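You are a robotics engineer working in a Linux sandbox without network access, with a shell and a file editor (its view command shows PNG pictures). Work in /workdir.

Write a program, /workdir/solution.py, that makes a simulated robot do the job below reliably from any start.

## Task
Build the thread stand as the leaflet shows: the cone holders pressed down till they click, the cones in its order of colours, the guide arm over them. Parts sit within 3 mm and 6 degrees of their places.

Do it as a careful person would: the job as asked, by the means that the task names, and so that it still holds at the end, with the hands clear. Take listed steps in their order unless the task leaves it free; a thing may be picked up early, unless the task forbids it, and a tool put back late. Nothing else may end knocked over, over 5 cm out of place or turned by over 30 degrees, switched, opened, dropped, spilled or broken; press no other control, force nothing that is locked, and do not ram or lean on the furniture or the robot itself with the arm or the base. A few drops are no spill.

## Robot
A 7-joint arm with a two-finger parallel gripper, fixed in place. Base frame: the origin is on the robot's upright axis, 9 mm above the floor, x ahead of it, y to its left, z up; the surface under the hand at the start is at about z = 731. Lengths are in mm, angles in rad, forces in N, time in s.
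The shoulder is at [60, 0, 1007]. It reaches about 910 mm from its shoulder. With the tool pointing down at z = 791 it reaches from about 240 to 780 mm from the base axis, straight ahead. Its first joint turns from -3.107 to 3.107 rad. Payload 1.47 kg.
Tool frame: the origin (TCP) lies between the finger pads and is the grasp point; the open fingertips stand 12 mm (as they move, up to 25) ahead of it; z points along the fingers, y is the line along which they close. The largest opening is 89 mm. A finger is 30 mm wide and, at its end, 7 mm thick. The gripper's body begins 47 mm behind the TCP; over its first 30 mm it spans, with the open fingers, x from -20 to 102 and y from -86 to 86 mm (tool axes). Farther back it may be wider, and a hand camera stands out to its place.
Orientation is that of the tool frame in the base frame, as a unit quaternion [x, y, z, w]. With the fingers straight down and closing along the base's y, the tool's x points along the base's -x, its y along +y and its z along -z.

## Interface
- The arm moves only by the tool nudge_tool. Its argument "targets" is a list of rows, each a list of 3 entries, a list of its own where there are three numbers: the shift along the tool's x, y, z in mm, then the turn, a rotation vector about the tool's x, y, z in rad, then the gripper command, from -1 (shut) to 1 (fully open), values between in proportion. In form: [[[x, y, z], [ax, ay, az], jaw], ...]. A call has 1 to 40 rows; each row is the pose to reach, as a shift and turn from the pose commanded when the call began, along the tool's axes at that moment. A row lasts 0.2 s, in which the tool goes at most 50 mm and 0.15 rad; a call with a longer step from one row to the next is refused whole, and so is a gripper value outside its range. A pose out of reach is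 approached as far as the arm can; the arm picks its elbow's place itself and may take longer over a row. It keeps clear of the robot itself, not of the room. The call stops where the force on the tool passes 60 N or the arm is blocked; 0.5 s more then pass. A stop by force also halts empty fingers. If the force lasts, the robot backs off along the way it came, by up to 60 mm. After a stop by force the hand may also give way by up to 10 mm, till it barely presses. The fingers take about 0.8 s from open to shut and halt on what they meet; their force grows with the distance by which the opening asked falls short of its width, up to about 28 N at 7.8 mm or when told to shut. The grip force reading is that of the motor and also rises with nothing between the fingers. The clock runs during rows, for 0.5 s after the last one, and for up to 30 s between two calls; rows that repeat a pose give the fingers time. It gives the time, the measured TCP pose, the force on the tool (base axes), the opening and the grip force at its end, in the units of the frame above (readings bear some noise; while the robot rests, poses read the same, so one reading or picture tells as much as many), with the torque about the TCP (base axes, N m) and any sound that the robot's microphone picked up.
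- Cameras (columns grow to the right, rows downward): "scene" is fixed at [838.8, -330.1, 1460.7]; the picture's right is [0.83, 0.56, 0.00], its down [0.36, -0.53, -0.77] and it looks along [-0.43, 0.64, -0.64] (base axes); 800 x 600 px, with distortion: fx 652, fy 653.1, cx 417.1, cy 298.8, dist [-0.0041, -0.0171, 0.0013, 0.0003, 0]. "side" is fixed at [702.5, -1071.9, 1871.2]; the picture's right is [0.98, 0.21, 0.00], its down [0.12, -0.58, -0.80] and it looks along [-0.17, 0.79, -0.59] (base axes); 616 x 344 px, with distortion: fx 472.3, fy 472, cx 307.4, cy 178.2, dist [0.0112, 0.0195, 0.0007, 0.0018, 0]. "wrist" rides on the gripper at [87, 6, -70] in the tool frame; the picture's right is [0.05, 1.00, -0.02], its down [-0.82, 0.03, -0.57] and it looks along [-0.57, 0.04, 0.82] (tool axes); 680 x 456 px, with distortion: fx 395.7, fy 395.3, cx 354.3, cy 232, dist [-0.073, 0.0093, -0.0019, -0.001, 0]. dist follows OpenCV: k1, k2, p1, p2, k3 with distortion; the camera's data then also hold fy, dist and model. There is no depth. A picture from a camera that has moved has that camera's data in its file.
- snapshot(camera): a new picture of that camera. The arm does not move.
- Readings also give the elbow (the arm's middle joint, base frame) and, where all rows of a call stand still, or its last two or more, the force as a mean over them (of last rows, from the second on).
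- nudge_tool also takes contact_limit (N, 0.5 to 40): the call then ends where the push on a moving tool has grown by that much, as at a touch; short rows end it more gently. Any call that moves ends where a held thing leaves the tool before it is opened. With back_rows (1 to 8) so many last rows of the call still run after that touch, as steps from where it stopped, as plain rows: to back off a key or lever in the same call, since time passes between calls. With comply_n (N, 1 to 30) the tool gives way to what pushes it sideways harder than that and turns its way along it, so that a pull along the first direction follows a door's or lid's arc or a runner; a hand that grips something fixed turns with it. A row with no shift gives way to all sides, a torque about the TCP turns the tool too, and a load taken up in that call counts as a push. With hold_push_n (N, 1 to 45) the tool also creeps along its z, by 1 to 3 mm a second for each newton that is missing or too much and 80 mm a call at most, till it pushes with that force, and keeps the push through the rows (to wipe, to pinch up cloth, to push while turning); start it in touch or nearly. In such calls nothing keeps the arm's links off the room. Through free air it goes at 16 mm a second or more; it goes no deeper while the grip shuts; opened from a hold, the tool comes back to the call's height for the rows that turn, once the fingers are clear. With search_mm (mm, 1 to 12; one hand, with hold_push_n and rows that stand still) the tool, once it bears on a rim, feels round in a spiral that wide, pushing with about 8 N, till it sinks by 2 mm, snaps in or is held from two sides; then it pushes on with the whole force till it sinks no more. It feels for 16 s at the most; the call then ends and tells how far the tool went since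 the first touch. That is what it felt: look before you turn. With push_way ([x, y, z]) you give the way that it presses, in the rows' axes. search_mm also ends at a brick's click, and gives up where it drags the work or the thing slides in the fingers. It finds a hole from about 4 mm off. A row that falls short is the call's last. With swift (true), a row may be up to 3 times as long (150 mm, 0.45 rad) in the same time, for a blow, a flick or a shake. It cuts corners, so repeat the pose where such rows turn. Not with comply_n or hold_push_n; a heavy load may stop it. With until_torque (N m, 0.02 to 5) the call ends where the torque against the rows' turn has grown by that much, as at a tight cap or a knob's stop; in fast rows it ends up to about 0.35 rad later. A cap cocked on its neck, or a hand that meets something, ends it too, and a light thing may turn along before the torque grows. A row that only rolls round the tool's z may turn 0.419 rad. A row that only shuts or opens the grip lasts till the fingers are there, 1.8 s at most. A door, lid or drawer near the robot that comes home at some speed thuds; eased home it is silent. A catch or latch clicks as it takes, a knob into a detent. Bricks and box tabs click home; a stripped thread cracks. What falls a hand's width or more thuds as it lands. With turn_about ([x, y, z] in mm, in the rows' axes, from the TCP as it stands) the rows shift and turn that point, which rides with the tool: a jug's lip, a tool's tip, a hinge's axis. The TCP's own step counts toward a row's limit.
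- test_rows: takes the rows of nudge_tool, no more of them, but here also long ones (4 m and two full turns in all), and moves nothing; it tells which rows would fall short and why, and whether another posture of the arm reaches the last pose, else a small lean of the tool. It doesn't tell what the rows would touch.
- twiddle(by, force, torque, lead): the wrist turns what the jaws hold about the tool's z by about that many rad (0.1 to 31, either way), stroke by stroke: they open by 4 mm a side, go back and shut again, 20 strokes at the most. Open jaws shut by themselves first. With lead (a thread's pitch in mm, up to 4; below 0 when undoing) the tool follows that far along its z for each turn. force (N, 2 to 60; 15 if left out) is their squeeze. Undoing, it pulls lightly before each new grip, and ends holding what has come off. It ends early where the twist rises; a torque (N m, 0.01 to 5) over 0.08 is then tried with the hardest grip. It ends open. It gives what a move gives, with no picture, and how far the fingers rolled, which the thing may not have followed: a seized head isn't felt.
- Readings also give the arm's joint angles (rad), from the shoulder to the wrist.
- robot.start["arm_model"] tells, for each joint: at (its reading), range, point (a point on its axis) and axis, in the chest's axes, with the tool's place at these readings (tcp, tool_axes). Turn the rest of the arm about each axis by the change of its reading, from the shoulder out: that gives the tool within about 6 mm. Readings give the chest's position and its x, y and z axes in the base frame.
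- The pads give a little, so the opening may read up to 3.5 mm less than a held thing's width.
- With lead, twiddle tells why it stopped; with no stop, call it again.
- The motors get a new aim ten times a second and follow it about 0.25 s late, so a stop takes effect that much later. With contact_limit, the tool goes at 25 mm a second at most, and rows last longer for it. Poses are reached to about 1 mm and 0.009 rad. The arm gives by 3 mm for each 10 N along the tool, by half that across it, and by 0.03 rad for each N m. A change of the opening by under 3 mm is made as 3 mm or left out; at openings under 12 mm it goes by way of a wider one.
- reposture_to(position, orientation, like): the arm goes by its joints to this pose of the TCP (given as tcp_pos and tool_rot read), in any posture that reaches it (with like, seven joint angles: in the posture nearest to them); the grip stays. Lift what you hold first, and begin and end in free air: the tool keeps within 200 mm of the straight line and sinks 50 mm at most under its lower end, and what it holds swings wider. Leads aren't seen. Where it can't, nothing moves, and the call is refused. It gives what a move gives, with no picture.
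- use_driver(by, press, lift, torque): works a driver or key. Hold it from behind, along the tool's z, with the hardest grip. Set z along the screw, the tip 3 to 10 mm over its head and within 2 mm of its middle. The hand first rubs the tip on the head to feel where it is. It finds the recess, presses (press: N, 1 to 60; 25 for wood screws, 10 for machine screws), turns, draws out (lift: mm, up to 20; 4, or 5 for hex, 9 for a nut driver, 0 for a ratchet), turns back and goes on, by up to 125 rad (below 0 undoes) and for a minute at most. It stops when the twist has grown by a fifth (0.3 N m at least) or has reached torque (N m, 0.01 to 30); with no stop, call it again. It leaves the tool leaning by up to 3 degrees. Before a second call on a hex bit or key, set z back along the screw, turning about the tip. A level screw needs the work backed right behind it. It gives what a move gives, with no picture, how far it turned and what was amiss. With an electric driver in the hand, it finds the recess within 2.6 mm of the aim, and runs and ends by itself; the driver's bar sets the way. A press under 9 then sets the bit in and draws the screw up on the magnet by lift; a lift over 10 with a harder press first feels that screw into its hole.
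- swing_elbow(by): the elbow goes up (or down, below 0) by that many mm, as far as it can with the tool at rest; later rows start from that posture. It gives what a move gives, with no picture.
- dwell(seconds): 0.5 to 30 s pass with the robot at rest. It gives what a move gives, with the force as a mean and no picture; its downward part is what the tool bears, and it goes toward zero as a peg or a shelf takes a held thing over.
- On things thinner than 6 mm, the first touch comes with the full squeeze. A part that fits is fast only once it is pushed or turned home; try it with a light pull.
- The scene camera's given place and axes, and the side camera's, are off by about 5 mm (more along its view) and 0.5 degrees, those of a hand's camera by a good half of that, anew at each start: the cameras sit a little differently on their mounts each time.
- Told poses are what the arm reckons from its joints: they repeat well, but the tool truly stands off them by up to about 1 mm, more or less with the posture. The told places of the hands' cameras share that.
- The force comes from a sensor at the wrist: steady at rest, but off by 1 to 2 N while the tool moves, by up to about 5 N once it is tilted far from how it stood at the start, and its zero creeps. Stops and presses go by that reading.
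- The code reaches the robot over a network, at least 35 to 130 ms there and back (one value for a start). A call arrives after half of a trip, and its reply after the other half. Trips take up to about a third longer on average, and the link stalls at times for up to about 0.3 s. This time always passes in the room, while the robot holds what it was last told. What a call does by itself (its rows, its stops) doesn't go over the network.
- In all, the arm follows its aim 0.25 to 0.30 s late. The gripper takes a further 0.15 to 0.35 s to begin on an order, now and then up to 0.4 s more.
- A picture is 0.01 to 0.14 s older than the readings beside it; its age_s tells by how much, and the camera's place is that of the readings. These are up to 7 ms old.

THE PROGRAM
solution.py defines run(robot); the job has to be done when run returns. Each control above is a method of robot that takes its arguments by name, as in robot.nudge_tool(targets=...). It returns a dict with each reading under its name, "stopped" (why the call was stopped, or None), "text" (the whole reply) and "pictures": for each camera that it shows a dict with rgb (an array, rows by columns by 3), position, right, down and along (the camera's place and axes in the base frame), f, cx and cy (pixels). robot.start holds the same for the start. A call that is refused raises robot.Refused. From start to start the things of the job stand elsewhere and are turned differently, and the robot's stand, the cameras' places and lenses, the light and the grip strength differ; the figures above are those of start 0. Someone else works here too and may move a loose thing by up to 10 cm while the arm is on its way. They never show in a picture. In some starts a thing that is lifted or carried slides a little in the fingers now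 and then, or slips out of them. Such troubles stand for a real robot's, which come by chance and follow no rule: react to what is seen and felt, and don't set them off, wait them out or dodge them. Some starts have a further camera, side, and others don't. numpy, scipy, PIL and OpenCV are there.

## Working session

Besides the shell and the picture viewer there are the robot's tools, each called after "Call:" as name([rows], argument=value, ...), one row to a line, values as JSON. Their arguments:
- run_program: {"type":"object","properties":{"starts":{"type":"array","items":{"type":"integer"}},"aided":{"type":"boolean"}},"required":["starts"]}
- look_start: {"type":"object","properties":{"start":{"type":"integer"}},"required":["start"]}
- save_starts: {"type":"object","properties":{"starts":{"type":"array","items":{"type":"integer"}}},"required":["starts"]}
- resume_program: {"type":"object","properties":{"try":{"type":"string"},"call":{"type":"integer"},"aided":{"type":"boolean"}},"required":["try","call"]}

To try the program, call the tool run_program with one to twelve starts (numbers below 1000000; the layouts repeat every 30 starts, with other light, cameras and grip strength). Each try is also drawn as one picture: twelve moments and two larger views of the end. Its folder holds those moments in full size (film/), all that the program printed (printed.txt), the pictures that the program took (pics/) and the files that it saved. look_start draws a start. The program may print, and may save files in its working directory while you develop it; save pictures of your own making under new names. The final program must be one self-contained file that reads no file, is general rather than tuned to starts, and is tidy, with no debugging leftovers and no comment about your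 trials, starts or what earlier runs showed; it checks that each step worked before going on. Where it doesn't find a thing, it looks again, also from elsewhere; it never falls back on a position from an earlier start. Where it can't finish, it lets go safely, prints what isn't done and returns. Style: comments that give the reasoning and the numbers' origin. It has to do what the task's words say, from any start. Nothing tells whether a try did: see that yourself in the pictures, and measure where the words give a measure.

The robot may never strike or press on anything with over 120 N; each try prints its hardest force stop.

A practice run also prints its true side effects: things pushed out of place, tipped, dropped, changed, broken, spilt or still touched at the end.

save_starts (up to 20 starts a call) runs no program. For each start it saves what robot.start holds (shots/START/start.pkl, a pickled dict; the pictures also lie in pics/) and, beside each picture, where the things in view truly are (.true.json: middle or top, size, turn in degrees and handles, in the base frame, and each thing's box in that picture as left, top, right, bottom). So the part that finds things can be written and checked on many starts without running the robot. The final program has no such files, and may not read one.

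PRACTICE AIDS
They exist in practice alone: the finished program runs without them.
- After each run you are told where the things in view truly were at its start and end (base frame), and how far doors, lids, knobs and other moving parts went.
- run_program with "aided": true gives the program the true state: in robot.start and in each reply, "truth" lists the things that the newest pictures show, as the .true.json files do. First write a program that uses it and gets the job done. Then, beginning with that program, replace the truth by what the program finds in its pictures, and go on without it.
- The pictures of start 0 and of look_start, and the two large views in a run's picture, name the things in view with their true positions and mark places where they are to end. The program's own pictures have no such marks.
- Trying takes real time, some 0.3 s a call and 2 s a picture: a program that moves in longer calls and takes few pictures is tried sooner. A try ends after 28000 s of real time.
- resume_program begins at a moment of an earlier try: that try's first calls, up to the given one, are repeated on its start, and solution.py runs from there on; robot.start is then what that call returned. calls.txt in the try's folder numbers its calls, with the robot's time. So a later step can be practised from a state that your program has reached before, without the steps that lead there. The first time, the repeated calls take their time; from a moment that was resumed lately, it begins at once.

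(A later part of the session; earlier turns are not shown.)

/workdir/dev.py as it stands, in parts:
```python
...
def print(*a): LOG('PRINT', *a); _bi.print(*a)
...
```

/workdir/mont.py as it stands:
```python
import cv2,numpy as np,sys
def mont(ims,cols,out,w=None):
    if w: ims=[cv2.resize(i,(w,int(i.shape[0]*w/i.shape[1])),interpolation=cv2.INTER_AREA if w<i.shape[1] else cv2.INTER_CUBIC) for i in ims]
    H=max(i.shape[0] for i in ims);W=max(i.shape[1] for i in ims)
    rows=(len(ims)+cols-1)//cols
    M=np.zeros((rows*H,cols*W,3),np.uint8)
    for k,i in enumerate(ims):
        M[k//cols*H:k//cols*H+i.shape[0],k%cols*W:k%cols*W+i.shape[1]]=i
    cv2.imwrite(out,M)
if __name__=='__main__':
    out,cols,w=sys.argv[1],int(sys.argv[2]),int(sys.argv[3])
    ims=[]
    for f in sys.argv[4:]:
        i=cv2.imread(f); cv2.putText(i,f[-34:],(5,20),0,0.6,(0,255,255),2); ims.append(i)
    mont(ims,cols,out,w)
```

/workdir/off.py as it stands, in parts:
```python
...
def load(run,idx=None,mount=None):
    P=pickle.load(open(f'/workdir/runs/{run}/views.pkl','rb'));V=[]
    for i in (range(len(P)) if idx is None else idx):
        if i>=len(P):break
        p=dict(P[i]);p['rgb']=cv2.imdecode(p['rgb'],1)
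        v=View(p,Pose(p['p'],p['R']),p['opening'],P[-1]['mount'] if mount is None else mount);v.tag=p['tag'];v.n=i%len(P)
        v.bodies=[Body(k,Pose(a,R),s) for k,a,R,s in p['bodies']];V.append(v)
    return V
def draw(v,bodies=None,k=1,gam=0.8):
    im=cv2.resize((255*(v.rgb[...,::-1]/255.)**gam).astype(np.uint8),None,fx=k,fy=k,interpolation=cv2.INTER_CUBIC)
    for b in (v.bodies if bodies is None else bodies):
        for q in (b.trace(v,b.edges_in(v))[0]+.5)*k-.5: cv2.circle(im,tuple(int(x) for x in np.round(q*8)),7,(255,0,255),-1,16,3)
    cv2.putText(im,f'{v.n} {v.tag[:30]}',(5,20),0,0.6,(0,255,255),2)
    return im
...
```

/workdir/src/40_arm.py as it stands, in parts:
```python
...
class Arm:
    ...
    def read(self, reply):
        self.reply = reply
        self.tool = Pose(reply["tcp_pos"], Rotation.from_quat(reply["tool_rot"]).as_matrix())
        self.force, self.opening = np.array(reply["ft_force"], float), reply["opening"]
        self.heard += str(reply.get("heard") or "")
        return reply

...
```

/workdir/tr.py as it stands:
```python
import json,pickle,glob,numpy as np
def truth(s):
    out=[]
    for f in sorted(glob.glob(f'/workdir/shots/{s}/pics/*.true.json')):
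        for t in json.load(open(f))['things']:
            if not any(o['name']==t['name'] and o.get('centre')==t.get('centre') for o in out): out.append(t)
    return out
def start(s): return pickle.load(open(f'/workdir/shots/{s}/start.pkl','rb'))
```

```bash
cd /workdir && ls runs/018_start19; cat runs/018_start19/printed.txt | head -30; grep -n "" runs/018_start19/log.txt | sed -n '/===== cushion 0/,$p' | cut -c1-200 | head -70
```

```text
calls.txt
film
film.png
log.txt
pics
printed.txt
solution.py
views.pkl
cushion: the picture doesn't show it in its place
cushion: the picture no longer shows the cushion where it was
Stopped: it stays 4 mm above its seat. Not mounted: cushion, cushion, cone holder, cone holder, cone holder, gold cone, rust cone, navy cone, mast, guide arm.
185:===== cushion 0
186:ROUTE 135.0 51.088
187:    200.3 glide<travel<pick<mount [528.5 447.6 897.8] F [-0.2  0.  -0.1] op 88.7 0.1 q3 0.1  
188:  VIEW 33 pick<mount
189:SIGHT cushion [529.41 447.92 738.72] [0.64 0.65 0.  ] yaw 0.0 tilt 0.0 sup 0.865 col 0.997
190:GRASP cushion [648.62   0.76 762.45   0.     0.     0.  ] 0.0
191:ROUTE 25.23 27.663
192:    202.6 glide<travel<pick<mount [529.4 447.9 788.2] F [-0.1  0.2  0. ] op 70.8 0.1 q3 0.0  
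193:    204.4 lower<pick<mount [529.8 448.4 762.1] F [-0.2  0.1  0.2] op 70.8 0.0 q3 0.0  
194:  VIEW 34 pick<mount
195:SIGHT cushion [529.52 448.94 738.72] [0.11 1.02 0.  ] yaw 0.0 tilt 0.0 sup 0.491 col 0.982
196:    206.9 grip<shut_on<pick<mount [529.9 448.5 764.3] F [-0.2  0.8  3.2] op 29.6 24.1 q3 0.0  
197:GRIP 52.09 29.6 24.1
198:ROUTE 135 38.633
199:    213.4 glide<travel<line_up<thread<in [579.5  71.1 879.7] F [-0.2  0.   0. ] op 28.7 23.2 q3 -0.5  
200:  VIEW 35 line_up<thread<insert<mount
201:HELD [ 1.32  0.25 24.12] [0.78 0.25 1.15] [-0.25  0.14  0.  ] 0.858
202:BASE [ 0.87 -1.03  0.  ] 0.873 0.69
203:    215.6 glide<thread<insert<mount [580.3  71.2 864. ] F [ 0.   0.1 -0.1] op 28.7 23.1 q3 -0.5  
204:    217.5 lower<ease_on<thread<insert<mo [580.8  71.2 861.9] F [ 0.  -0.2  0.6] op 28.7 23.1 q3 -0.5  stopped in row 5: the force on the tool changed by a
205:    219.8 lower<ease_on<thread<insert<mo [580.6  71.  854. ] F [-0.3  0.3  0. ] op 47.3 0.1 q3 -0.5  
206:    221.4 lower<ease_on<thread<insert<mo [580.6  70.8 849.1] F [0.  0.2 0.3] op 47.3 0.2 q3 -0.5  
207:    223.2 lower<ease_on<thread<insert<mo [580.8  70.8 843. ] F [-0.3  0.   0. ] op 47.3 0.1 q3 -0.5  
208:  VIEW 36 ease_on<thread<insert<mount
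209:HELD [ 3.37  0.91 21.02] [ 2.05  0.66 -3.11] [ 0.23 -3.35 -0.01] 0.246
210:    225.6 lower<insert<mount [580.   70.4 805.2] F [ 0.1 -0.2  0. ] op 47.3 0.0 q3 -0.4  
211:OVER SEAT [-0.24 -0.32 23.6 ] 24
212:    227.2 grip<let_go<insert<mount [579.9  70.5 805.2] F [-0.2 -0.2  0.1] op 64.4 0.1 q3 -0.4  
213:    229.4 glide<let_go<insert<mount [580.5  70.2 898.2] F [ 0.   0.  -0.3] op 64.4 0.1 q3 -0.5  
214:  VIEW 37 is_seated<mount
215:BASE [-0.    0.17  0.  ] -0.259 0.691
216:PLACED cushion [-0.02 -0.25 -7.08] 0.311 0.503 0.068
217:PRINT cushion: the picture doesn't show it in its place
218:    231.0 grip<recover<mount [580.5  70.2 898.1] F [ 0.1  0.  -0.3] op 64.4 0.1 q3 -0.5  
219:    232.8 glide<recover<mount [580.3  70.7 938.6] F [-0.2  0.2 -0.1] op 64.4 0.0 q3 -0.5  
220:  VIEW 38 is_seated<recover<mount
221:BASE [-0.04  0.13  0.  ] -0.005 0.726
222:PLACED cushion [ 0.   -0.29 -6.71] 0.366 0.492 0.079
223:ROUTE 135.0 60.0
224:    237.7 glide<travel<look_round<seek<r [ 554.7  -23.5 1068.6] F [-0.5  0.4  0.3] op 88.7 0.0 q3 -0.6  
225:    239.0 raise_elbow<travel<look_round< [ 554.7  -23.4 1068.1] F [-0.1  0.   0.3] op 88.7 0.1 q3 -0.2 {'out of reach, approached as far as the arm can': 'row 1'} 
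226:  VIEW 39 look_round<seek<recover<mount
227:ROUTE 135.0 60.0
228:    241.6 glide<travel<look_round<seek<r [ 530.7  154.7 1069.1] F [-0.2 -0.1  0.2] op 88.7 0.1 q3 -0.1  
229:  VIEW 40 look_round<seek<recover<mount
230:ANEW cushion None
231:ROUTE 135.0 60.0
232:    243.5 glide<travel<rise<overview<see [ 530.8  154.1 1138.4] F [-0.3  0.1  0. ] op 88.7 0.2 q3 -0.0  
233:    245.5 repose<overview<seek<recover<m [ 447.9 -317.8 1280.7] F [-0.1  0.2  0.5] op 88.7 0.1 q3 0.0  
234:  VIEW 41 overview<seek<recover<mount
235:    247.0 repose<overview<seek<recover<m [ 488.5 -101.6 1279.4] F [0.2 0.  0.3] op 88.7 0.0 q3 -0.0  
236:  VIEW 42 overview<seek<recover<mount
237:    248.4 repose<overview<seek<recover<m [ 469.9   90.4 1280.4] F [-0.1  0.7  0.1] op 88.7 0.0 q3 0.0  
238:  VIEW 43 overview<seek<recover<mount
239:    250.6 repose<overview<seek<recover<m [ 406.4  272.  1279.7] F [-0.2  0.  -0.2] op 88.7 0.0 q3 0.0  
240:  VIEW 44 overview<seek<recover<mount
241:    252.0 repose<overview<seek<recover<m [ 280.1  450.4 1280.2] F [-0.2 -0.4 -0.4] op 88.7 0.0 q3 0.0  
242:  VIEW 45 overview<seek<recover<mount
243:   share gold [0.593136, 0.6739484, 0.84159416, None, None]
244:   share navy [0.67203593, 0.5778664, 0.5650739, 0.65950525, None]
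245:ANEW cushion None
246:ROUTE 135.0 60.0
247:    257.3 glide<travel<look_round<seek<r [ 471.9   56.2 1067.7] F [-0.3  0.3  0.1] op 88.7 0.1 q3 -0.3  
248:      miss [ 0.42  0.69 -1.02]
249:    258.2 raise_elbow<travel<look_round< [ 471.9   56.1 1067.8] F [0.  0.4 0.2] op 88.7 0.0 q3 -0.3 {'out of reach, approached as far as the arm can': 'row 1'} 
250:  VIEW 46 look_round<seek<recover<mount
251:ROUTE 135.0 60.0
252:    260.6 glide<travel<look_round<seek<r [ 630.5   77.5 1068.2] F [-0.2  0.2  0. ] op 88.7 0.1 q3 -0.4  
253:  VIEW 47 look_round<seek<recover<mount
254:   share navy [0.7745409, 0.5019755]
```

```bash
cd /workdir && cat dev.py off.py mk.sh ed.py rep.py
```

```text
# ======== DEV ========
import pickle as _pk, time as _tm, traceback as _tb, builtins as _bi
np.set_printoptions(precision=2, suppress=True, linewidth=200, legacy='1.25')
_log = open('log.txt', 'w'); _views = []
def LOG(*a): _bi.print(*[round(float(x), 3) if isinstance(x, (float, np.floating)) else x for x in a], file=_log, flush=True)
def print(*a): LOG('PRINT', *a); _bi.print(*a)
_look, _read, _run = Arm.look, Arm.read, run
def _who(n=3): return '<'.join(f.name for f in _tb.extract_stack()[::-1] if f.name not in ('follow','look','run','move') and f.name[0] not in '_<')[:30]
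def _l(self):
    v = _look(self)
    _views.append(dict(rgb=cv2.imencode('.png', v.rgb)[1], position=v.told.p, right=v.told.R[:, 0], down=v.told.R[:, 1], along=v.told.R[:, 2], f=v.focal[0], fy=v.focal[1], cx=v.centre[0], cy=v.centre[1], dist=v.dist, p=v.tool.p, R=v.tool.R, opening=v.opening, mount=self.mount.copy(), tag=_who(), bodies=[]))
    v.rec = _views[-1]; v.n = len(_views) - 1
    LOG('  VIEW', v.n, _who())
    return v
_skip = ('text','time_s','tcp_pos','tool_rot','ft_force','moment','opening','grasp_force','joint angles','elbow',"joints allow a turn about the tool's z of",'chest position','chest axes','truth','pictures','arm_model')
def _r(self, reply):
    _read(self, reply)
    LOG('   ', reply['time_s'], _who(), self.tool.p, 'F', self.force, 'op', reply['opening'], reply['grasp_force'], 'q3', round(reply['joint angles'][2], 1), {k: v for k, v in reply.items() if k not in _skip and v is not None and k != 'mean force' and k[:7] != 'stopped'} or '', (reply['stopped'] or '')[:52])
    return reply
_follow = Arm.follow
def _f(self, poses, **k):
    r = _follow(self, poses, **k)
    if not r and norm(self.tool.p - poses[-1].p) > 1.2: LOG('      miss', self.tool.p - poses[-1].p)
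    return r
Arm.look, Arm.read, Arm.follow = _l, _r, _f
def REC(view, body):
    if body is not None and hasattr(view, 'rec'): view.rec['bodies'].append((body.kind, body.pose.p, body.pose.R, body.scale))
def run(robot):
    t0 = _tm.time()
    try: _run(robot)
    except Exception as e: LOG('CRASH', _tb.format_exc()); _bi.print('CRASH', repr(e)[:150])
    finally:
        _pk.dump(_views, open('views.pkl', 'wb')); LOG('real', _tm.time() - t0, 'cpu', _tm.process_time())
import glob,sys,time,pickle
LOG=lambda *a: print(*[round(float(x),3) if isinstance(x,float) else x for x in a]); REC=lambda *a: None
for f in sorted(glob.glob('/workdir/src/*.py')): exec(compile(open(f).read(),f,'exec'))
from tr import *
from mont import mont
np.set_printoptions(precision=2,suppress=True,linewidth=200)
def load(run,idx=None,mount=None):
    P=pickle.load(open(f'/workdir/runs/{run}/views.pkl','rb'));V=[]
    for i in (range(len(P)) if idx is None else idx):
        if i>=len(P):break
        p=dict(P[i]);p['rgb']=cv2.imdecode(p['rgb'],1)
        v=View(p,Pose(p['p'],p['R']),p['opening'],P[-1]['mount'] if mount is None else mount);v.tag=p['tag'];v.n=i%len(P)
        v.bodies=[Body(k,Pose(a,R),s) for k,a,R,s in p['bodies']];V.append(v)
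    return V
def draw(v,bodies=None,k=1,gam=0.8):
    im=cv2.resize((255*(v.rgb[...,::-1]/255.)**gam).astype(np.uint8),None,fx=k,fy=k,interpolation=cv2.INTER_CUBIC)
    for b in (v.bodies if bodies is None else bodies):
        for q in (b.trace(v,b.edges_in(v))[0]+.5)*k-.5: cv2.circle(im,tuple(int(x) for x in np.round(q*8)),7,(255,0,255),-1,16,3)
    cv2.putText(im,f'{v.n} {v.tag[:30]}',(5,20),0,0.6,(0,255,255),2)
    return im
class FakeRobot:
    def __init__(s,st): s.start=start(st)
def painted(V,st):
    c=start(st)['pictures']['scene'];m=c['position']+c['along']*(740-c['position'][2])/c['along'][2]
    t=bench_tint(V[:5],m)
    for v in V:v.paint=paints(v,t)
    return V
if __name__=='__main__':
    V=load(sys.argv[1],eval(sys.argv[2]));mont([draw(v) for v in V],int(sys.argv[3]),'/workdir/v/a.png',int(sys.argv[4]))
cd /workdir; cat src/*.py dev.py > solution.py; python3 -m py_compile solution.py
def sub(f,*pairs):
    f='/workdir/'+f if '/' in f or f=='dev.py' else __import__('glob').glob(f'/workdir/src/{f}*')[0]
    s=open(f).read()
    for a,b in zip(pairs[::2],pairs[1::2]):
        if isinstance(a,tuple):
            i=s.index(a[0]);j=s.index(a[1],i+1) if a[1] else len(s);s=s[:i]+b+s[j:]
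        else:
            assert s.count(a)==1,(s.count(a),a)
            s=s.replace(a,b)
    open(f,'w').write(s)
import sys,glob,re
for d in sorted(glob.glob(f'/workdir/runs/{sys.argv[1]}_*'),key=lambda d:int(d.split('start')[1])):
    print('##',d.split('/')[-1]);step=''
    for n,l in enumerate(open(d+'/log.txt'),1):
        if l[:5]=='=====':step=l[6:].strip()
        if re.search(sys.argv[2],step+'|'+l):print(n,step,'|',re.sub(' +',' ',l.strip())[:int(sys.argv[3]) if len(sys.argv)>3 else 150])
```

```bash
cd /workdir && python3 off.py 018_start19 "[34,35,36,37]" 2 680 && python3 rep.py 018 '^cushion.*\|BASE' 100 | head -90
```

```text
## 018_start5
179 cushion -1 | BASE [-0.43 0.27 0. ] -0.14 0.707
195 cushion -1 | BASE [-0.56 0.06 0. ] -0.017 0.612
215 cushion 0 | BASE [ 0.84 -0.97 0. ] 0.225 0.709
228 cushion 0 | BASE [0.03 0.7 0. ] -0.047 0.7
247 cushion 1 | BASE [ 0.61 -0.12 0. ] 0.056 0.77
260 cushion 1 | BASE [-0.67 -0.4 0. ] 0.009 0.699
## 018_start12
155 cushion -1 | BASE [-0.55 0.12 0. ] -0.091 0.817
169 cushion -1 | BASE [-0.07 0.25 0. ] -0.037 0.771
175 cushion -1 | BASE [-0. -0.08 0. ] 0.008 0.755
204 cushion -1 | BASE [-0.17 -0.01 0. ] -0.054 0.81
217 cushion -1 | BASE [ 0.01 -0.02 0. ] 0.049 0.772
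239 cushion 0 | BASE [ 0.42 -0.36 0. ] 0.171 0.764
252 cushion 0 | BASE [-0.1 0.33 0. ] 0.032 0.78
272 cushion 1 | BASE [ 0.5 -0.51 0. ] 0.001 0.737
286 cushion 1 | BASE [-0.04 0.02 0. ] -0.272 0.703
## 018_start19
169 cushion -1 | BASE [-0.58 1.01 0. ] -0.367 0.72
183 cushion -1 | BASE [-0.23 -0.06 0. ] -0.217 0.654
202 cushion 0 | BASE [ 0.87 -1.03 0. ] 0.873 0.69
215 cushion 0 | BASE [-0. 0.17 0. ] -0.259 0.691
221 cushion 0 | BASE [-0.04 0.13 0. ] -0.005 0.726
352 cushion 0 | BASE [-0.12 -0.49 0. ] 0.329 0.631
365 cushion 0 | BASE [0.1 0.61 0. ] -0.429 0.625
377 cushion 0 | BASE [0.43 0.44 0. ] 0.023 0.656
389 cushion 0 | BASE [ 0.02 -0.3 0. ] 0.01 0.635
## 018_start21
155 cushion -1 | BASE [ 1.47 -0.27 0. ] 0.324 0.714
168 cushion -1 | BASE [-0.2 -0.24 0. ] -0.019 0.684
187 cushion 0 | BASE [-0.69 0.28 0. ] -0.375 0.65
200 cushion 0 | BASE [-0.04 -0.36 0. ] 0.115 0.663
219 cushion 1 | BASE [-0.85 0.44 0. ] -0.018 0.763
232 cushion 1 | BASE [0.23 0.26 0. ] -0.016 0.657
## 018_start24
179 cushion -1 | BASE [-0.02 0.42 0. ] 0.067 0.695
192 cushion -1 | BASE [ 0.27 -0.16 0. ] 0.098 0.648
211 cushion 0 | BASE [-0. -0.05 0. ] -0.139 0.72
227 cushion 0 | BASE [-0.21 0.1 0. ] 0.067 0.705
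246 cushion 1 | BASE [ 0.11 -0.26 0. ] -0.018 0.775
259 cushion 1 | BASE [-0. -0.23 0. ] -0.147 0.709
## 018_start29
190 cushion -1 | BASE [-1.09 0.42 0. ] 0.081 0.733
203 cushion -1 | BASE [0.07 0.12 0. ] -0.046 0.699
222 cushion 0 | BASE [ 0.53 -0.25 0. ] 0.257 0.671
235 cushion 0 | BASE [0.19 0.07 0. ] -0.131 0.722
254 cushion 1 | BASE [ 0.3 -0.01 0. ] 0.023 0.79
267 cushion 1 | BASE [ 0.05 -0.13 0. ] -0.066 0.742
## 018_start36
157 cushion -1 | BASE [-0.19 0.54 0. ] 0.114 0.863
170 cushion -1 | BASE [-0.13 0.2 0. ] -0.004 0.825
189 cushion 0 | BASE [ 0.21 -0.34 0. ] -0.246 0.785
203 cushion 0 | BASE [-0.24 0.15 0. ] 0.053 0.801
222 cushion 1 | BASE [-0.11 -0.18 0. ] -0.003 0.796
235 cushion 1 | BASE [0.04 0.12 0. ] 0.038 0.784
## 018_start41
208 cushion -1 | BASE [0.22 1.11 0. ] -0.415 0.563
222 cushion -1 | BASE [0.21 0.26 0. ] 0.198 0.495
241 cushion 0 | BASE [-0.46 -0.62 0. ] 0.466 0.606
254 cushion 0 | BASE [ 0.13 -0.21 0. ] -0.16 0.633
299 cushion 1 | BASE [ 0.03 -0.3 0. ] 0.106 0.59
312 cushion 1 | BASE [-0.39 -0.53 0. ] -0.052 0.609
```

View /workdir/v/a.png

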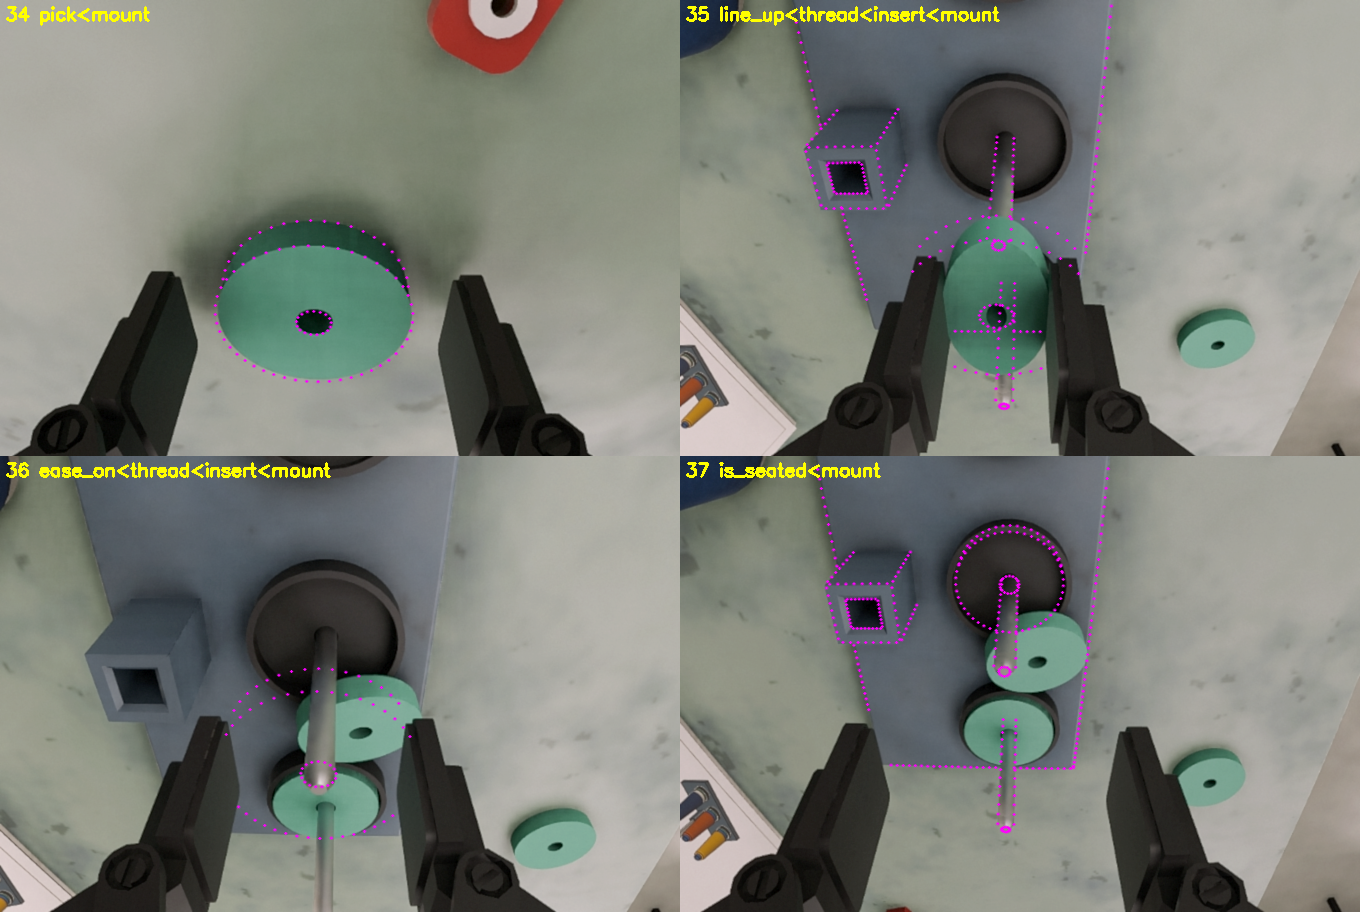

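```bash
cd /workdir && cat > ease.py <<'E'
import glob,re,sys
for d in sorted(sum((glob.glob(f'runs/{r}_*') for r in sys.argv[1:]),[])):
    L=open(d+'/log.txt').read().split('\n');step=''
    for i,l in enumerate(L):
        if l[:5]=='=====':step=l[6:]
        if 'lower<ease_on' in l and 'ease_on' not in L[i-1] and 'ease_on' not in L[i-2]:
            g=lambda s:[float(x) for x in re.findall(r'\[([^\]]*)\]',s)[0].split()]
            f=lambda s:[float(x) for x in re.findall(r'\[([^\]]*)\]',s)[1].split()]
            prev=next(x for x in L[i-1::-1] if 'glide' in x)
            rows=[x for x in L[i:i+8] if 'lower<ease_on' in x]
            held=next(x for x in L[i-1::-1] if x.startswith('HELD'))
            h2=next(x for x in L[i:] if x.startswith('HELD'))
            pl=next((x for x in L[i:] if x.startswith('PLACED')),'')
            print(d[5:],step[8:],re.findall(r'\[([^\]]*)\]',held)[0],re.search(r'op (\S+)',prev)[1],[(round(g(r)[2]-g(prev)[2]+5,1),f(r)[2],'S'*('stopped' in r)) for r in rows[:2]],h2.split()[-1],pl.split()[-1])
E
python3 ease.py 017 018
```

```text
017_start11 -1  2.47 -0.16 23.93 31.7 [(0.7, 0.4, ''), (-5.4, 0.0, '')] 0.236 0.954
017_start11 0  1.23 -0.15 24.94 32.7 [(0.1, -0.1, ''), (-5.2, -0.2, '')] 0.278 0.951
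017_start11 1  0.51 -0.16 25.21 33.7 [(0.8, -0.4, ''), (-5.1, -0.1, '')] 0.282 0.951
017_start18 -1  0.52  0.37 24.79 28.0 [(1.2, 1.4, ''), (-4.6, -0.1, '')] 0.352 0.971
017_start18 0  1.21  0.14 23.92 27.3 [(1.5, 1.9, ''), (-5.4, -0.4, '')] 0.24 0.972
017_start18 1  0.65  0.24 25.02 28.0 [(0.7, 0.0, ''), (-5.3, -0.1, '')] 0.233 0.968
017_start25 -1  1.18  0.16 25.03 24.1 [(1.0, 0.5, ''), (-4.6, -0.1, '')] 0.211 0.972
017_start25 0 -0.04  0.14 25.9  24.8 [(0.8, 0.1, ''), (-5.3, 0.1, '')] 0.275 0.975
017_start25 1  2.53  0.22 23.59 24.1 [(1.7, 2.0, ''), (-4.7, 0.5, '')] 0.314 0.968
017_start50 -1 -0.19 -0.02 25.95 30.4 [(0.6, -0.2, ''), (-5.2, 0.0, '')] 0.219 0.968
017_start50 0  0.38 -0.15 25.31 29.9 [(0.6, 0.1, ''), (-5.1, -0.1, '')] 0.275 0.961
017_start50 1  1.17 -0.18 24.38 29.6 [(0.9, -0.2, ''), (-5.0, 0.3, '')] 0.267 0.958
018_start12 -1  2.16  0.18 23.99 25.2 [(2.3, 2.3, ''), (-4.8, -0.2, '')] 0.316 0.008
018_start12 -1  1.19  0.18 25.47 25.7 [(0.4, -0.2, ''), (-6.0, 0.0, '')] 0.253 0.945
018_start12 0  2.11  0.18 25.48 25.7 [(0.5, -0.4, ''), (-4.6, 0.1, '')] 0.283 0.959
018_start12 1 -1.83  0.21 26.28 25.7 [(0.3, 0.1, ''), (-5.2, 0.0, '')] 0.428 0.966
018_start19 -1  1.28  0.21 20.72 28.4 [(1.9, 1.9, ''), (-5.7, 0.0, '')] 0.263 0.953
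018_start19 0  1.32  0.25 24.12 28.7 [(2.9, 0.6, 'S'), (-5.0, 0.0, '')] 0.246 0.068
018_start19 0  1.41  0.22 23.95 28.7 [(0.6, 0.8, ''), (-5.1, 0.2, '')] 0.367 0.959
018_start21 -1  0.51 -0.07 24.19 38.1 [(0.2, 0.2, ''), (-4.5, 0.4, '')] 0.206 0.937
018_start21 0  0.19 -0.08 24.39 38.4 [(0.5, 0.0, ''), (-5.0, 0.2, '')] 0.224 0.943
018_start21 1  1.06 -0.07 24.36 38.1 [(0.6, 0.4, ''), (-5.0, 0.4, '')] 0.24 0.943
018_start24 -1  0.02  0.18 25.49 32.6 [(0.5, -0.4, ''), (-4.8, -0.3, '')] 0.217 0.96
018_start24 0  1.27  0.16 24.01 32.6 [(1.9, 2.3, ''), (-5.1, 0.4, '')] 0.502 0.968
018_start24 1  0.95  0.11 25.04 33.3 [(0.4, -0.1, ''), (-5.1, -0.3, '')] 0.302 0.96
018_start29 -1 -0.39  0.47 26.05 33.9 [(0.8, -0.8, ''), (-5.6, -0.4, '')] 0.247 0.965
018_start29 0  0.3   0.71 25.28 33.6 [(1.1, 0.3, ''), (-4.2, -0.3, '')] 0.236 0.965
018_start29 1  0.29  0.46 25.95 33.9 [(1.4, -0.3, ''), (-4.5, -0.4, '')] 0.221 0.962
018_start36 -1 -0.26 -0.58 24.98 38.8 [(0.7, 0.2, ''), (-5.0, 0.2, '')] 0.218 0.957
018_start36 0  0.16 -0.58 25.07 38.0 [(0.7, 0.2, ''), (-5.0, 0.2, '')] 0.296 0.959
018_start36 1 -0.36 -0.58 25.39 38.5 [(0.3, 0.1, ''), (-5.1, 0.1, '')] 0.258 0.954
018_start41 -1  1.55  0.03 24.1  28.1 [(1.2, 2.2, ''), (-5.0, 0.2, '')] 0.226 0.958
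018_start41 0  1.75 -0.05 24.25 28.5 [(0.8, 0.0, ''), (-4.9, -0.1, '')] 0.213 0.957
018_start41 1  1.86 -0.04 23.58 28.1 [(0.9, 2.3, ''), (-5.3, -0.1, '')] 0.198 0.96
018_start5 -1  0.84 -0.28 25.05 29.6 [(0.7, 0.3, ''), (-0.7, 8.8, '')] 0.277 0.952
018_start5 0  1.21 -0.6  25.23 30.4 [(0.4, -0.1, ''), (-5.3, 0.1, '')] 0.305 0.963
018_start5 1  0.5 -0.3 25.7 30.0 [(0.3, 0.2, ''), (-5.0, 0.3, '')] 0.285 0.965
```

```bash
cd /workdir && cat mke.sh; cat e3.py; ls *.py; grep -n "21[0-9]\.[0-9]" runs/018_start19/calls.txt | cut -c1-160 | head
```

```text
cd /workdir; cat src/*.py $1 dev.py > solution.py; python3 -m py_compile solution.py
def run(robot):
    Z=[0,0,0]
    J=lambda w:max(-1,2*w/89-1)
    tr=[];once=[]
    arm=Arm.__new__(Arm); arm.robot=robot; arm.heard=''; _read(arm,robot.start); home=arm.tool; aim=[home]
    def go(p,w,n=1):
        goal=Pose(p,home.R); s=aim[0].inverse()@goal
        k=max(n,int(np.ceil(norm(s.p)/20)))
        r=robot.nudge_tool(targets=[[(s.p*(i+1)/k).tolist(),Z,J(w)] for i in range(k)]); _read(arm,r)
        aim[0]=Pose(arm.tool.p,home.R) if r['stopped'] and norm(s.p)>0.01 else goal
        tr.append(f"{r['opening']}/{r['grasp_force']}"+('!' if r['stopped'] else ''))
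        if r['stopped'] and not once: LOG(r['stopped']); once.append(1)
        return r
    def where():
        r=robot.snapshot(camera='wrist'); T=r['truth']; T=T['things'] if isinstance(T,dict) else T
        c=[t for t in T if 'cushion' in t['name']]
        return min(c,key=lambda t:norm(np.array(t['centre'])-arm.tool.p))
    c=where(); W=c['size'][0]; off=home.p-np.array(c['centre']); LOG(c,off)
    for rep in range(3):
      for name,steps in (('d8',[8]),('s8',[1,4.5,8]),('s11',[1,4.5,8,11.5]),('d6',[6])):
        tr.clear()
        c=where(); p=np.array(c['centre'])+off*[0,0,1]
        go(p+25*UP,W+18); go(p,W+18,3)
        for d in steps: go(p,W-d,2)
        tr.append('|')
        go(p+20*UP,W-d,2)
        for i in range(4): go(p+20*UP+[15*(-1)**i,0,0],W-d,5)
        go(p+20*UP,W-d,3)
        c=where(); LOG(name,' '.join(tr[2:]),np.array(c['centre'])+off*[0,0,1]-arm.tool.p)
        go(p+20*UP,W+18,2); go(p+30*UP,W+18,2)
dev.py
e2.py
e3.py
ease.py
ed.py
mont.py
off.py
rep.py
solution.py
t3.py
t4.py
tr.py
103:103 213.4 s nudge_tool
104:104 213.5 s snapshot
105:105 215.6 s nudge_tool
106:106 217.5 s nudge_tool
107:107 219.8 s nudge_tool
```

```bash
cd /workdir && cat runs/018_start29/printed.txt; grep -n "" runs/018_start29/log.txt | sed -n '/===== guide/,$p' | cut -c1-170 | head -50; cat runs/018_start5/printed.txt | head -5;  grep -n "" runs/018_start5/log.txt | sed -n '/===== mast/,$p' | cut -c1-170 | head -50
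```

```text
dish: the picture no longer shows the dish where it was
guide arm: the picture doesn't show it in its place
The thread stand is built.
497:===== guide 0
498:ROUTE 235.0 34.858
499:    528.2 glide<travel<pick<mount [212.6 722.3 900.4] F [1.5 0.2 0.3] op 89.0 0.1 q3 0.0  
500:      miss [ 0.75  0.06 -1.58]
501:  VIEW 72 pick<mount
502:SIGHT guide [215.52 726.86 738.03] [0.29 1.66 0.  ] yaw -48.827 tilt 0.0 sup 0.914 col 0.57
503:   share guide [0.56970984]
504:GRASP guide [739.69   1.36 775.37  -0.27   0.36   0.65] 3.023
505:ROUTE 46.23 32.448
506:    530.5 glide<travel<pick<mount [212.6 723.8 813.2] F [ 1.8 -0.1  0. ] op 42.2 0.0 q3 -0.0  
507:    532.7 lower<pick<mount [212.2 723.9 775.2] F [ 1.7 -0.1  0. ] op 42.2 0.1 q3 -0.0  
508:  VIEW 73 pick<mount
509:SIGHT guide [216.06 726.07 738.03] [ 0.54 -0.79  0.  ] yaw -48.888 tilt 0.0 sup 0.623 col 0.812
510:    534.7 grip<shut_on<pick<mount [212.3 723.7 775. ] F [ 1.6 -0.1 -0.4] op 24.3 27.6 q3 -0.0  
511:GRIP 23.717 24.3 27.6
512:ROUTE 285 21.852
513:    542.1 glide<travel<line_up<thread<in [ 443.8  399.7 1061.8] F [ 1.5 -0.2 -1. ] op 24.3 28.5 q3 -0.1  
514:      miss [-0.79 -0.97 -0.08]
515:  VIEW 74 line_up<thread<insert<mount
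516:HELD [-28.49   0.52  36.36] [-16.91   0.52   1.18] [  0.23 -19.58  -0.17] 0.889
517:BASE [ 0.19 -0.52  0.  ] -0.066 0.739
518:MAST top [  2.13  48.2  252.72] 0.625
519:ROUTE 310 42.709
520:    545.6 glide<travel<line_up<thread<in [ 436.1  390.7 1070.7] F [ 2.9 -0.5 -1.1] op 24.3 27.9 q3 -0.1  
521:  VIEW 75 line_up<thread<insert<mount
522:HELD [-32.24   0.51  32.29] [-3.74 -0.01 -4.07] [ -0.03 -10.69   0.03] 0.904
523:BASE [ 0.02 -0.13  0.  ] -0.018 0.551
524:MAST top [  4.27  56.28 252.94] 0.907
525:ROUTE 310 42.407
526:    548.6 glide<travel<line_up<thread<in [ 441.4  392.4 1070. ] F [ 3.2 -1.  -1.1] op 24.3 27.3 q3 0.2  
527:  VIEW 76 line_up<thread<insert<mount
528:HELD [-36.07   0.46  34.89] [-3.83 -0.05  2.61] [ 0.16  0.07 -0.08] 0.897
529:BASE [0.17 0.34 0.  ] -0.463 0.811
530:MAST top [  0.64  49.5  252.78] 0.0
531:    550.8 glide<thread<insert<mount [ 434.4  390.4 1057.7] F [ 3.3 -0.7 -1. ] op 24.3 28.2 q3 0.3  
532:    553.6 lower<thread<insert<mount [ 434.9  391.3 1042.2] F [ 3.7 -0.9 -0.7] op 24.3 28.1 q3 0.5  
533:    554.6 lower<insert<mount [ 435.2  390.4 1035.2] F [ 3.3 -1.  -1.1] op 24.3 27.7 q3 0.6  
534:    557.9 lower<insert<mount [ 434.8  391.  1029.7] F [ 2.5 -2.   1.2] op 24.3 28.2 q3 0.7  stopped in row 13: the force on the tool changed by 
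535:OVER SEAT [-0.45  0.03  2.47] 0
536:    559.5 grip<let_go<insert<mount [ 435.9  391.6 1028.9] F [ 3.6 -0.8  0.1] op 35.8 0.0 q3 0.7 {'heard': 'thud'} 
537:    561.3 glide<let_go<insert<mount [ 435.1  391.5 1065. ] F [ 3.2 -1.1 -0.2] op 35.8 0.1 q3 0.3  
538:  VIEW 77 is_seated<mount
539:BASE [-0.4  -0.37  0.  ] 0.235 0.67
540:MAST top [ -0.03  62.81 252.97] 0.659
541:PLACED guide [ 2.29  0.65 -0.15] 0.55 0.23 0.286
542:PRINT guide arm: the picture doesn't show it in its place
543:    563.1 grip<recover<mount [ 435.1  391.6 1065.2] F [ 3.6 -1.   0. ] op 35.8 0.1 q3 0.3  
544:    564.9 glide<recover<mount [ 435.   391.5 1106. ] F [ 3.4 -0.7  0. ] op 35.8 0.2 q3 0.1  
545:  VIEW 78 is_seated<recover<mount
546:BASE [-0.73 -0.49  0.  ] -0.91 0.606
dish: the picture no longer shows the dish where it was
mast: it bears on something instead of sliding on
mast: as it sits in the fingers, the hand has no room to put it down
mast: as it sits in the fingers, the hand has no room to put it down
mast: as it sits in the fingers, the hand has no room to put it down
464:===== mast 0
465:ROUTE 185.0 31.813
466:    489.8 glide<travel<pick<mount [ 537.1 -343.2 1058.6] F [-0.2  0.7 -0.3] op 88.8 0.1 q3 -0.1  
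467:  VIEW 66 pick<mount
468:SIGHT mast [ 537.3  -343.53  748.19] [0.07 0.19 0.  ] yaw 15.508 tilt 0.0 sup 0.78 col None
469:GRASP mast [588.01  -0.62 976.76   0.     0.     0.68] 0.338
470:ROUTE 263.143 37.912
471:    491.6 glide<travel<pick<mount [ 537.5 -342.6 1028.3] F [0.1 0.4 0. ] op 30.8 0.1 q3 -0.1  
472:    494.4 lower<pick<mount [ 537.2 -342.9  977.1] F [0.  0.3 0.2] op 30.8 0.0 q3 -0.1  
473:  VIEW 67 pick<mount
474:SIGHT mast [ 537.94 -345.18  748.19] [ 0.64 -1.65  0.  ] yaw 16.796 tilt 0.0 sup 0.772 col None
475:    496.2 grip<shut_on<pick<mount [ 537.2 -343.   977.4] F [0.1 0.3 0.3] op 13.7 27.6 q3 -0.1  
476:GRIP 13.176 13.7 27.6
477:ROUTE 60 20.907
478:    500.2 glide<travel<line_up<thread<in [ 556.9  -89.4 1041.4] F [ 0.   0.2 -1. ] op 13.7 27.8 q3 -0.0  
479:  VIEW 68 line_up<thread<insert<mount
480:HELD [  3.79   0.4  227.84] [ 1.56  0.4  -1.02] [-0.02  0.    0.18] 0.704
481:BASE [-1.04  1.08  0.  ] -0.761 0.776
482:    502.4 glide<thread<insert<mount [ 556.7  -88.  1023.1] F [ 0.   0.2 -0.9] op 13.7 27.9 q3 -0.0  
483:    504.4 lower<thread<insert<mount [ 556.9  -88.1 1021.6] F [-0.3  0.5  0.1] op 13.7 27.8 q3 -0.0  stopped in row 7: the force on the tool changed by a
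484:RIM 3.154 [0. 0. 0.]
485:    506.1 glide<shift<thread<insert<moun [ 556.7  -87.6 1036. ] F [-0.3 -0.1 -1. ] op 13.7 28.3 q3 -0.0  
486:ROUTE 85 28.393
487:    508.1 glide<travel<line_up<thread<in [ 556.2  -87.8 1041.1] F [ 0.2  0.3 -0.8] op 13.7 28.4 q3 -0.0  
488:  VIEW 69 line_up<thread<insert<mount
489:HELD [  4.68   0.5  227.24] [ 0.89  0.1  -0.6 ] [-0.03  0.    0.15] 0.695
490:BASE [0.11 0.07 0.  ] -0.112 0.759
491:    510.3 glide<thread<insert<mount [ 556.7  -89.7 1022.8] F [-0.3  0.5 -1.4] op 13.7 28.4 q3 -0.0  
492:    512.3 lower<thread<insert<mount [ 556.9  -89.7 1021.5] F [-0.1  0.3  0.2] op 13.7 27.9 q3 -0.0  stopped in row 7: the force on the tool changed by a
493:RIM 3.65 [2.5 0.  0. ]
494:    513.9 glide<shift<thread<insert<moun [ 557.   -89.7 1036. ] F [-0.2  0.2 -1.2] op 13.7 28.0 q3 -0.0  
495:ROUTE 85 28.393
496:    516.0 glide<travel<line_up<thread<in [ 556.3  -87.4 1040.2] F [ 0.3  0.3 -1. ] op 13.7 27.8 q3 -0.0  
497:  VIEW 70 line_up<thread<insert<mount
498:HELD [  4.83   0.7  227.13] [ 0.16  0.21 -0.11] [-0.03  0.    0.16] 0.679
499:BASE [ 0.23 -0.19  0.  ] 0.005 0.754
500:    518.2 glide<thread<insert<mount [ 557.1  -84.5 1022.9] F [-0.3  0.4 -1. ] op 13.7 27.9 q3 -0.0  
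501:    520.2 lower<thread<insert<mount [ 557.9  -84.9 1021.3] F [-0.4  0.4  0.4] op 13.7 27.9 q3 -0.0  stopped in row 7: the force on the tool changed by a
502:RIM 3.557 [-2.5  0.   0. ]
503:    521.8 glide<shift<thread<insert<moun [ 557.5  -85.1 1036.3] F [-0.2  0.3 -1.1] op 13.7 28.6 q3 -0.0  
504:ROUTE 85 28.393
505:    523.8 glide<travel<line_up<thread<in [ 557.   -87.2 1040. ] F [-0.1  0.5 -1. ] op 13.7 28.0 q3 -0.0  
506:  VIEW 71 line_up<thread<insert<mount
507:HELD [  5.     0.7  227.01] [ 0.17 -0.   -0.12] [-0.03  0.    0.12] 0.702
508:BASE [-0.11  0.01  0.  ] 0.003 0.766
509:    526.0 glide<thread<insert<mount [ 559.3  -88.2 1022.5] F [-0.2  0.3 -0.6] op 13.7 28.4 q3 -0.0  
510:    528.1 lower<thread<insert<mount [ 559.3  -88.2 1021.4] F [-0.3  0.5  0.2] op 13.7 28.0 q3 -0.0  stopped in row 7: the force on the tool changed by a
511:RIM 3.781 [1.25 2.17 0.  ]
512:    529.7 glide<shift<thread<insert<moun [ 559.1  -88.3 1036.5] F [-0.5  0.6 -1.1] op 13.7 28.6 q3 -0.0  
513:ROUTE 85 28.393
```

```bash
cd /workdir && cat > t5.py <<'E'
from off import *
V=load('018_start29',[74,75,76])+load('018_start5',[67,68,69])
mont([draw(v) for v in V],3,'/workdir/v/a.png',660)
E
python3 t5.py; python3 rep.py 018 '^(mast|guide).*\|(HELD|MAST|PLACED|GRASP|RIM)' 110 | grep -v "^5[1-9][0-9] mast.*\(RIM\|HELD\)" | head -90
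```

```text
## 018_start5
469 mast 0 | GRASP mast [588.01 -0.62 976.76 0. 0. 0.68] 0.338
480 mast 0 | HELD [ 3.79 0.4 227.84] [ 1.56 0.4 -1.02] [-0.02 0. 0.18] 0.704
484 mast 0 | RIM 3.154 [0. 0. 0.]
489 mast 0 | HELD [ 4.68 0.5 227.24] [ 0.89 0.1 -0.6 ] [-0.03 0. 0.15] 0.695
493 mast 0 | RIM 3.65 [2.5 0. 0. ]
498 mast 0 | HELD [ 4.83 0.7 227.13] [ 0.16 0.21 -0.11] [-0.03 0. 0.16] 0.679
502 mast 0 | RIM 3.557 [-2.5 0. 0. ]
507 mast 0 | HELD [ 5. 0.7 227.01] [ 0.17 -0. -0.12] [-0.03 0. 0.12] 0.702
## 018_start12
501 mast 0 | GRASP mast [623.81 0.28 971.86 0. 0. 0.2 ] 0.099
523 mast 0 | PLACED mast [-0.54 -0.34 1.33] 0.382 0.807 None
530 guide 0 | GRASP guide [652.33 1.17 772.23 0. 0. -0.72] 0.359
542 guide 0 | HELD [ 1.15 0.11 33.67] [0.16 0.11 0.38] [ 0.25 -0.26 -0.14] 0.895
544 guide 0 | MAST top [ 0.94 59.5 253.01] 0.799
554 guide 0 | MAST top [ 1.11 54.4 252.94] 0.71
555 guide 0 | PLACED guide [ 0.23 0.74 -0.07] 2.985 0.893 0.416
## 018_start19
## 018_start21
468 mast 0 | GRASP mast [707.13 0.24 995.6 0.21 0.21 -0.78] 2.19
479 mast 0 | HELD [-67.2 0.27 238.38] [-4.2 0.27 4.04] [ 0. -0. 0.02] 0.708
483 mast 0 | RIM -3.442 [0. 0. 0.]
488 mast 0 | HELD [-67.18 0.26 238.36] [ 0.02 -0.01 -0.02] [-0. -0. -0.02] 0.752
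493 mast 0 | RIM -3.119 [2.5 0. 0. ]
498 mast 0 | HELD [-67.1 0.17 238.3 ] [ 0.08 -0.1 -0.06] [ 0.01 0. -0.01] 0.747
510 mast 0 | PLACED mast [-1.45 0.41 -3.55] 0.214 0.729 None
518 guide 0 | GRASP guide [646. 1.1 780.02 0.09 0.12 -0.69] 1.243
531 guide 0 | HELD [-5.82 0.02 37.95] [-4.19 0.02 2.33] [ 0.4 -3.02 -0.2 ] 0.746
533 guide 0 | MAST top [ 0.49 58.41 252.97] 0.858
538 guide 0 | RIM -1.987 [0. 0. 0.]
543 guide 0 | HELD [-5.57 -0.08 37.96] [ 0.25 -0.1 0.01] [ 0.22 0.43 -0.02] 0.718
545 guide 0 | MAST top [ 0.45 58.52 253.01] 0.855
548 guide 0 | RIM -1.794 [2.5 0. 0. ]
553 guide 0 | HELD [-5.42 -0.14 37.96] [ 0.15 -0.07 0. ] [ 0.22 0.42 -0.01] 0.768
555 guide 0 | MAST top [ 0.43 58.72 253.01] 0.861
566 guide 0 | MAST top [ 0.58 55.28 252.96] 0.749
567 guide 0 | PLACED guide [ 0.14 -0.1 -0.64] 2.609 0.828 0.65
## 018_start24
462 mast 0 | GRASP mast [641.23 -0.35 973.93 0. 0. 0.6 ] 0.298
473 mast 0 | HELD [ 4.37 0.94 224.54] [ 5.36 0.94 -2.78] [ 0.02 -0. 0.21] 0.712
477 mast 0 | RIM 4.361 [0. 0. 0.]
482 mast 0 | HELD [ 5.99 1.26 223.46] [ 1.62 0.32 -1.08] [-0.06 0. 0.08] 0.617
493 mast 0 | PLACED mast [-0.16 3.35 -2.59] 0.077 0.7 None
499 guide 0 | GRASP guide [773.94 0.61 775.57 0.05 0.3 -0.18] 1.89
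511 guide 0 | HELD [-7.44 0.09 36.71] [-0.03 0.09 0.34] [0.3 0.04 0.12] 0.839
513 guide 0 | MAST top [ 0.27 59.32 252.99] 0.738
523 guide 0 | MAST top [ 2.19 54.01 252.92] 0.468
524 guide 0 | PLACED guide [1.16 1.87 0.45] 2.735 0.852 0.724
## 018_start29
462 mast 0 | GRASP mast [698.12 0.53 988.06 0.11 0.28 -0.38] 1.988
474 mast 0 | HELD [-63.33 0.37 233.07] [0.8 0.37 0.23] [-0.01 0. 0.08] 0.823
485 mast 0 | PLACED mast [ 1.29 -1.74 5.19] 0.035 0.918 None
496 mast 0 | PLACED mast [ 0.54 0.1 -2.16] 0.882 0.866 None
504 guide 0 | GRASP guide [739.69 1.36 775.37 -0.27 0.36 0.65] 3.023
516 guide 0 | HELD [-28.49 0.52 36.36] [-16.91 0.52 1.18] [ 0.23 -19.58 -0.17] 0.889
518 guide 0 | MAST top [ 2.13 48.2 252.72] 0.625
522 guide 0 | HELD [-32.24 0.51 32.29] [-3.74 -0.01 -4.07] [ -0.03 -10.69 0.03] 0.904
524 guide 0 | MAST top [ 4.27 56.28 252.94] 0.907
528 guide 0 | HELD [-36.07 0.46 34.89] [-3.83 -0.05 2.61] [ 0.16 0.07 -0.08] 0.897
530 guide 0 | MAST top [ 0.64 49.5 252.78] 0.0
540 guide 0 | MAST top [ -0.03 62.81 252.97] 0.659
541 guide 0 | PLACED guide [ 2.29 0.65 -0.15] 0.55 0.23 0.286
547 guide 0 | MAST top [ -0.59 55.04 252.96] 0.608
548 guide 0 | PLACED guide [-6.2 4.08 -3.93] 1.933 0.479 0.31
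## 018_start36
429 mast 0 | GRASP mast [468.6 -0.35 987.73 0. 0. -0.52] 0.258
440 mast 0 | HELD [ 2.9 0.1 239.83] [ 1.18 0.1 -0.94] [-0.04 0. 0.1 ] 0.755
451 mast 0 | PLACED mast [-0.89 0.03 -0.12] 0.478 0.832 None
458 guide 0 | GRASP guide [664.79 0.67 772.12 0. 0. 0.7 ] 0.352
470 guide 0 | HELD [-2.87 -0.28 35.83] [-3.58 -0.28 2.67] [ 0.06 -0.47 -0.15] 0.834
472 guide 0 | MAST top [ 1.11 58.48 253.01] 0.862
483 guide 0 | MAST top [ 1.22 53.6 252.92] 0.752
484 guide 0 | PLACED guide [ 1.8 0.33 -2.03] 1.117 0.777 0.759
## 018_start41
643 mast 0 | GRASP mast [570.57 -0.56 985.07 0. 0. -0.3 ] 0.151
654 mast 0 | HELD [ -2.38 -0.17 244.2 ] [-3.1 -0.17 2.31] [0.05 0. 0.11] 0.746
665 mast 0 | PLACED mast [-1.5 1.69 1.53] 0.512 0.752 None
671 guide 0 | GRASP guide [615.4 0.25 767.92 0. 0. -1.52] 0.762
683 guide 0 | HELD [ 0.41 0.01 34.4 ] [0.4 0.01 0.84] [-0.34 -0.44 0.34] 0.85
685 guide 0 | MAST top [ 0.42 58.43 253.06] 0.712
695 guide 0 | MAST top [ 6.02 55.31 252.88] 0.57
696 guide 0 | PLACED guide [0.68 5.33 0.03] 2.698 0.856 0.823
```

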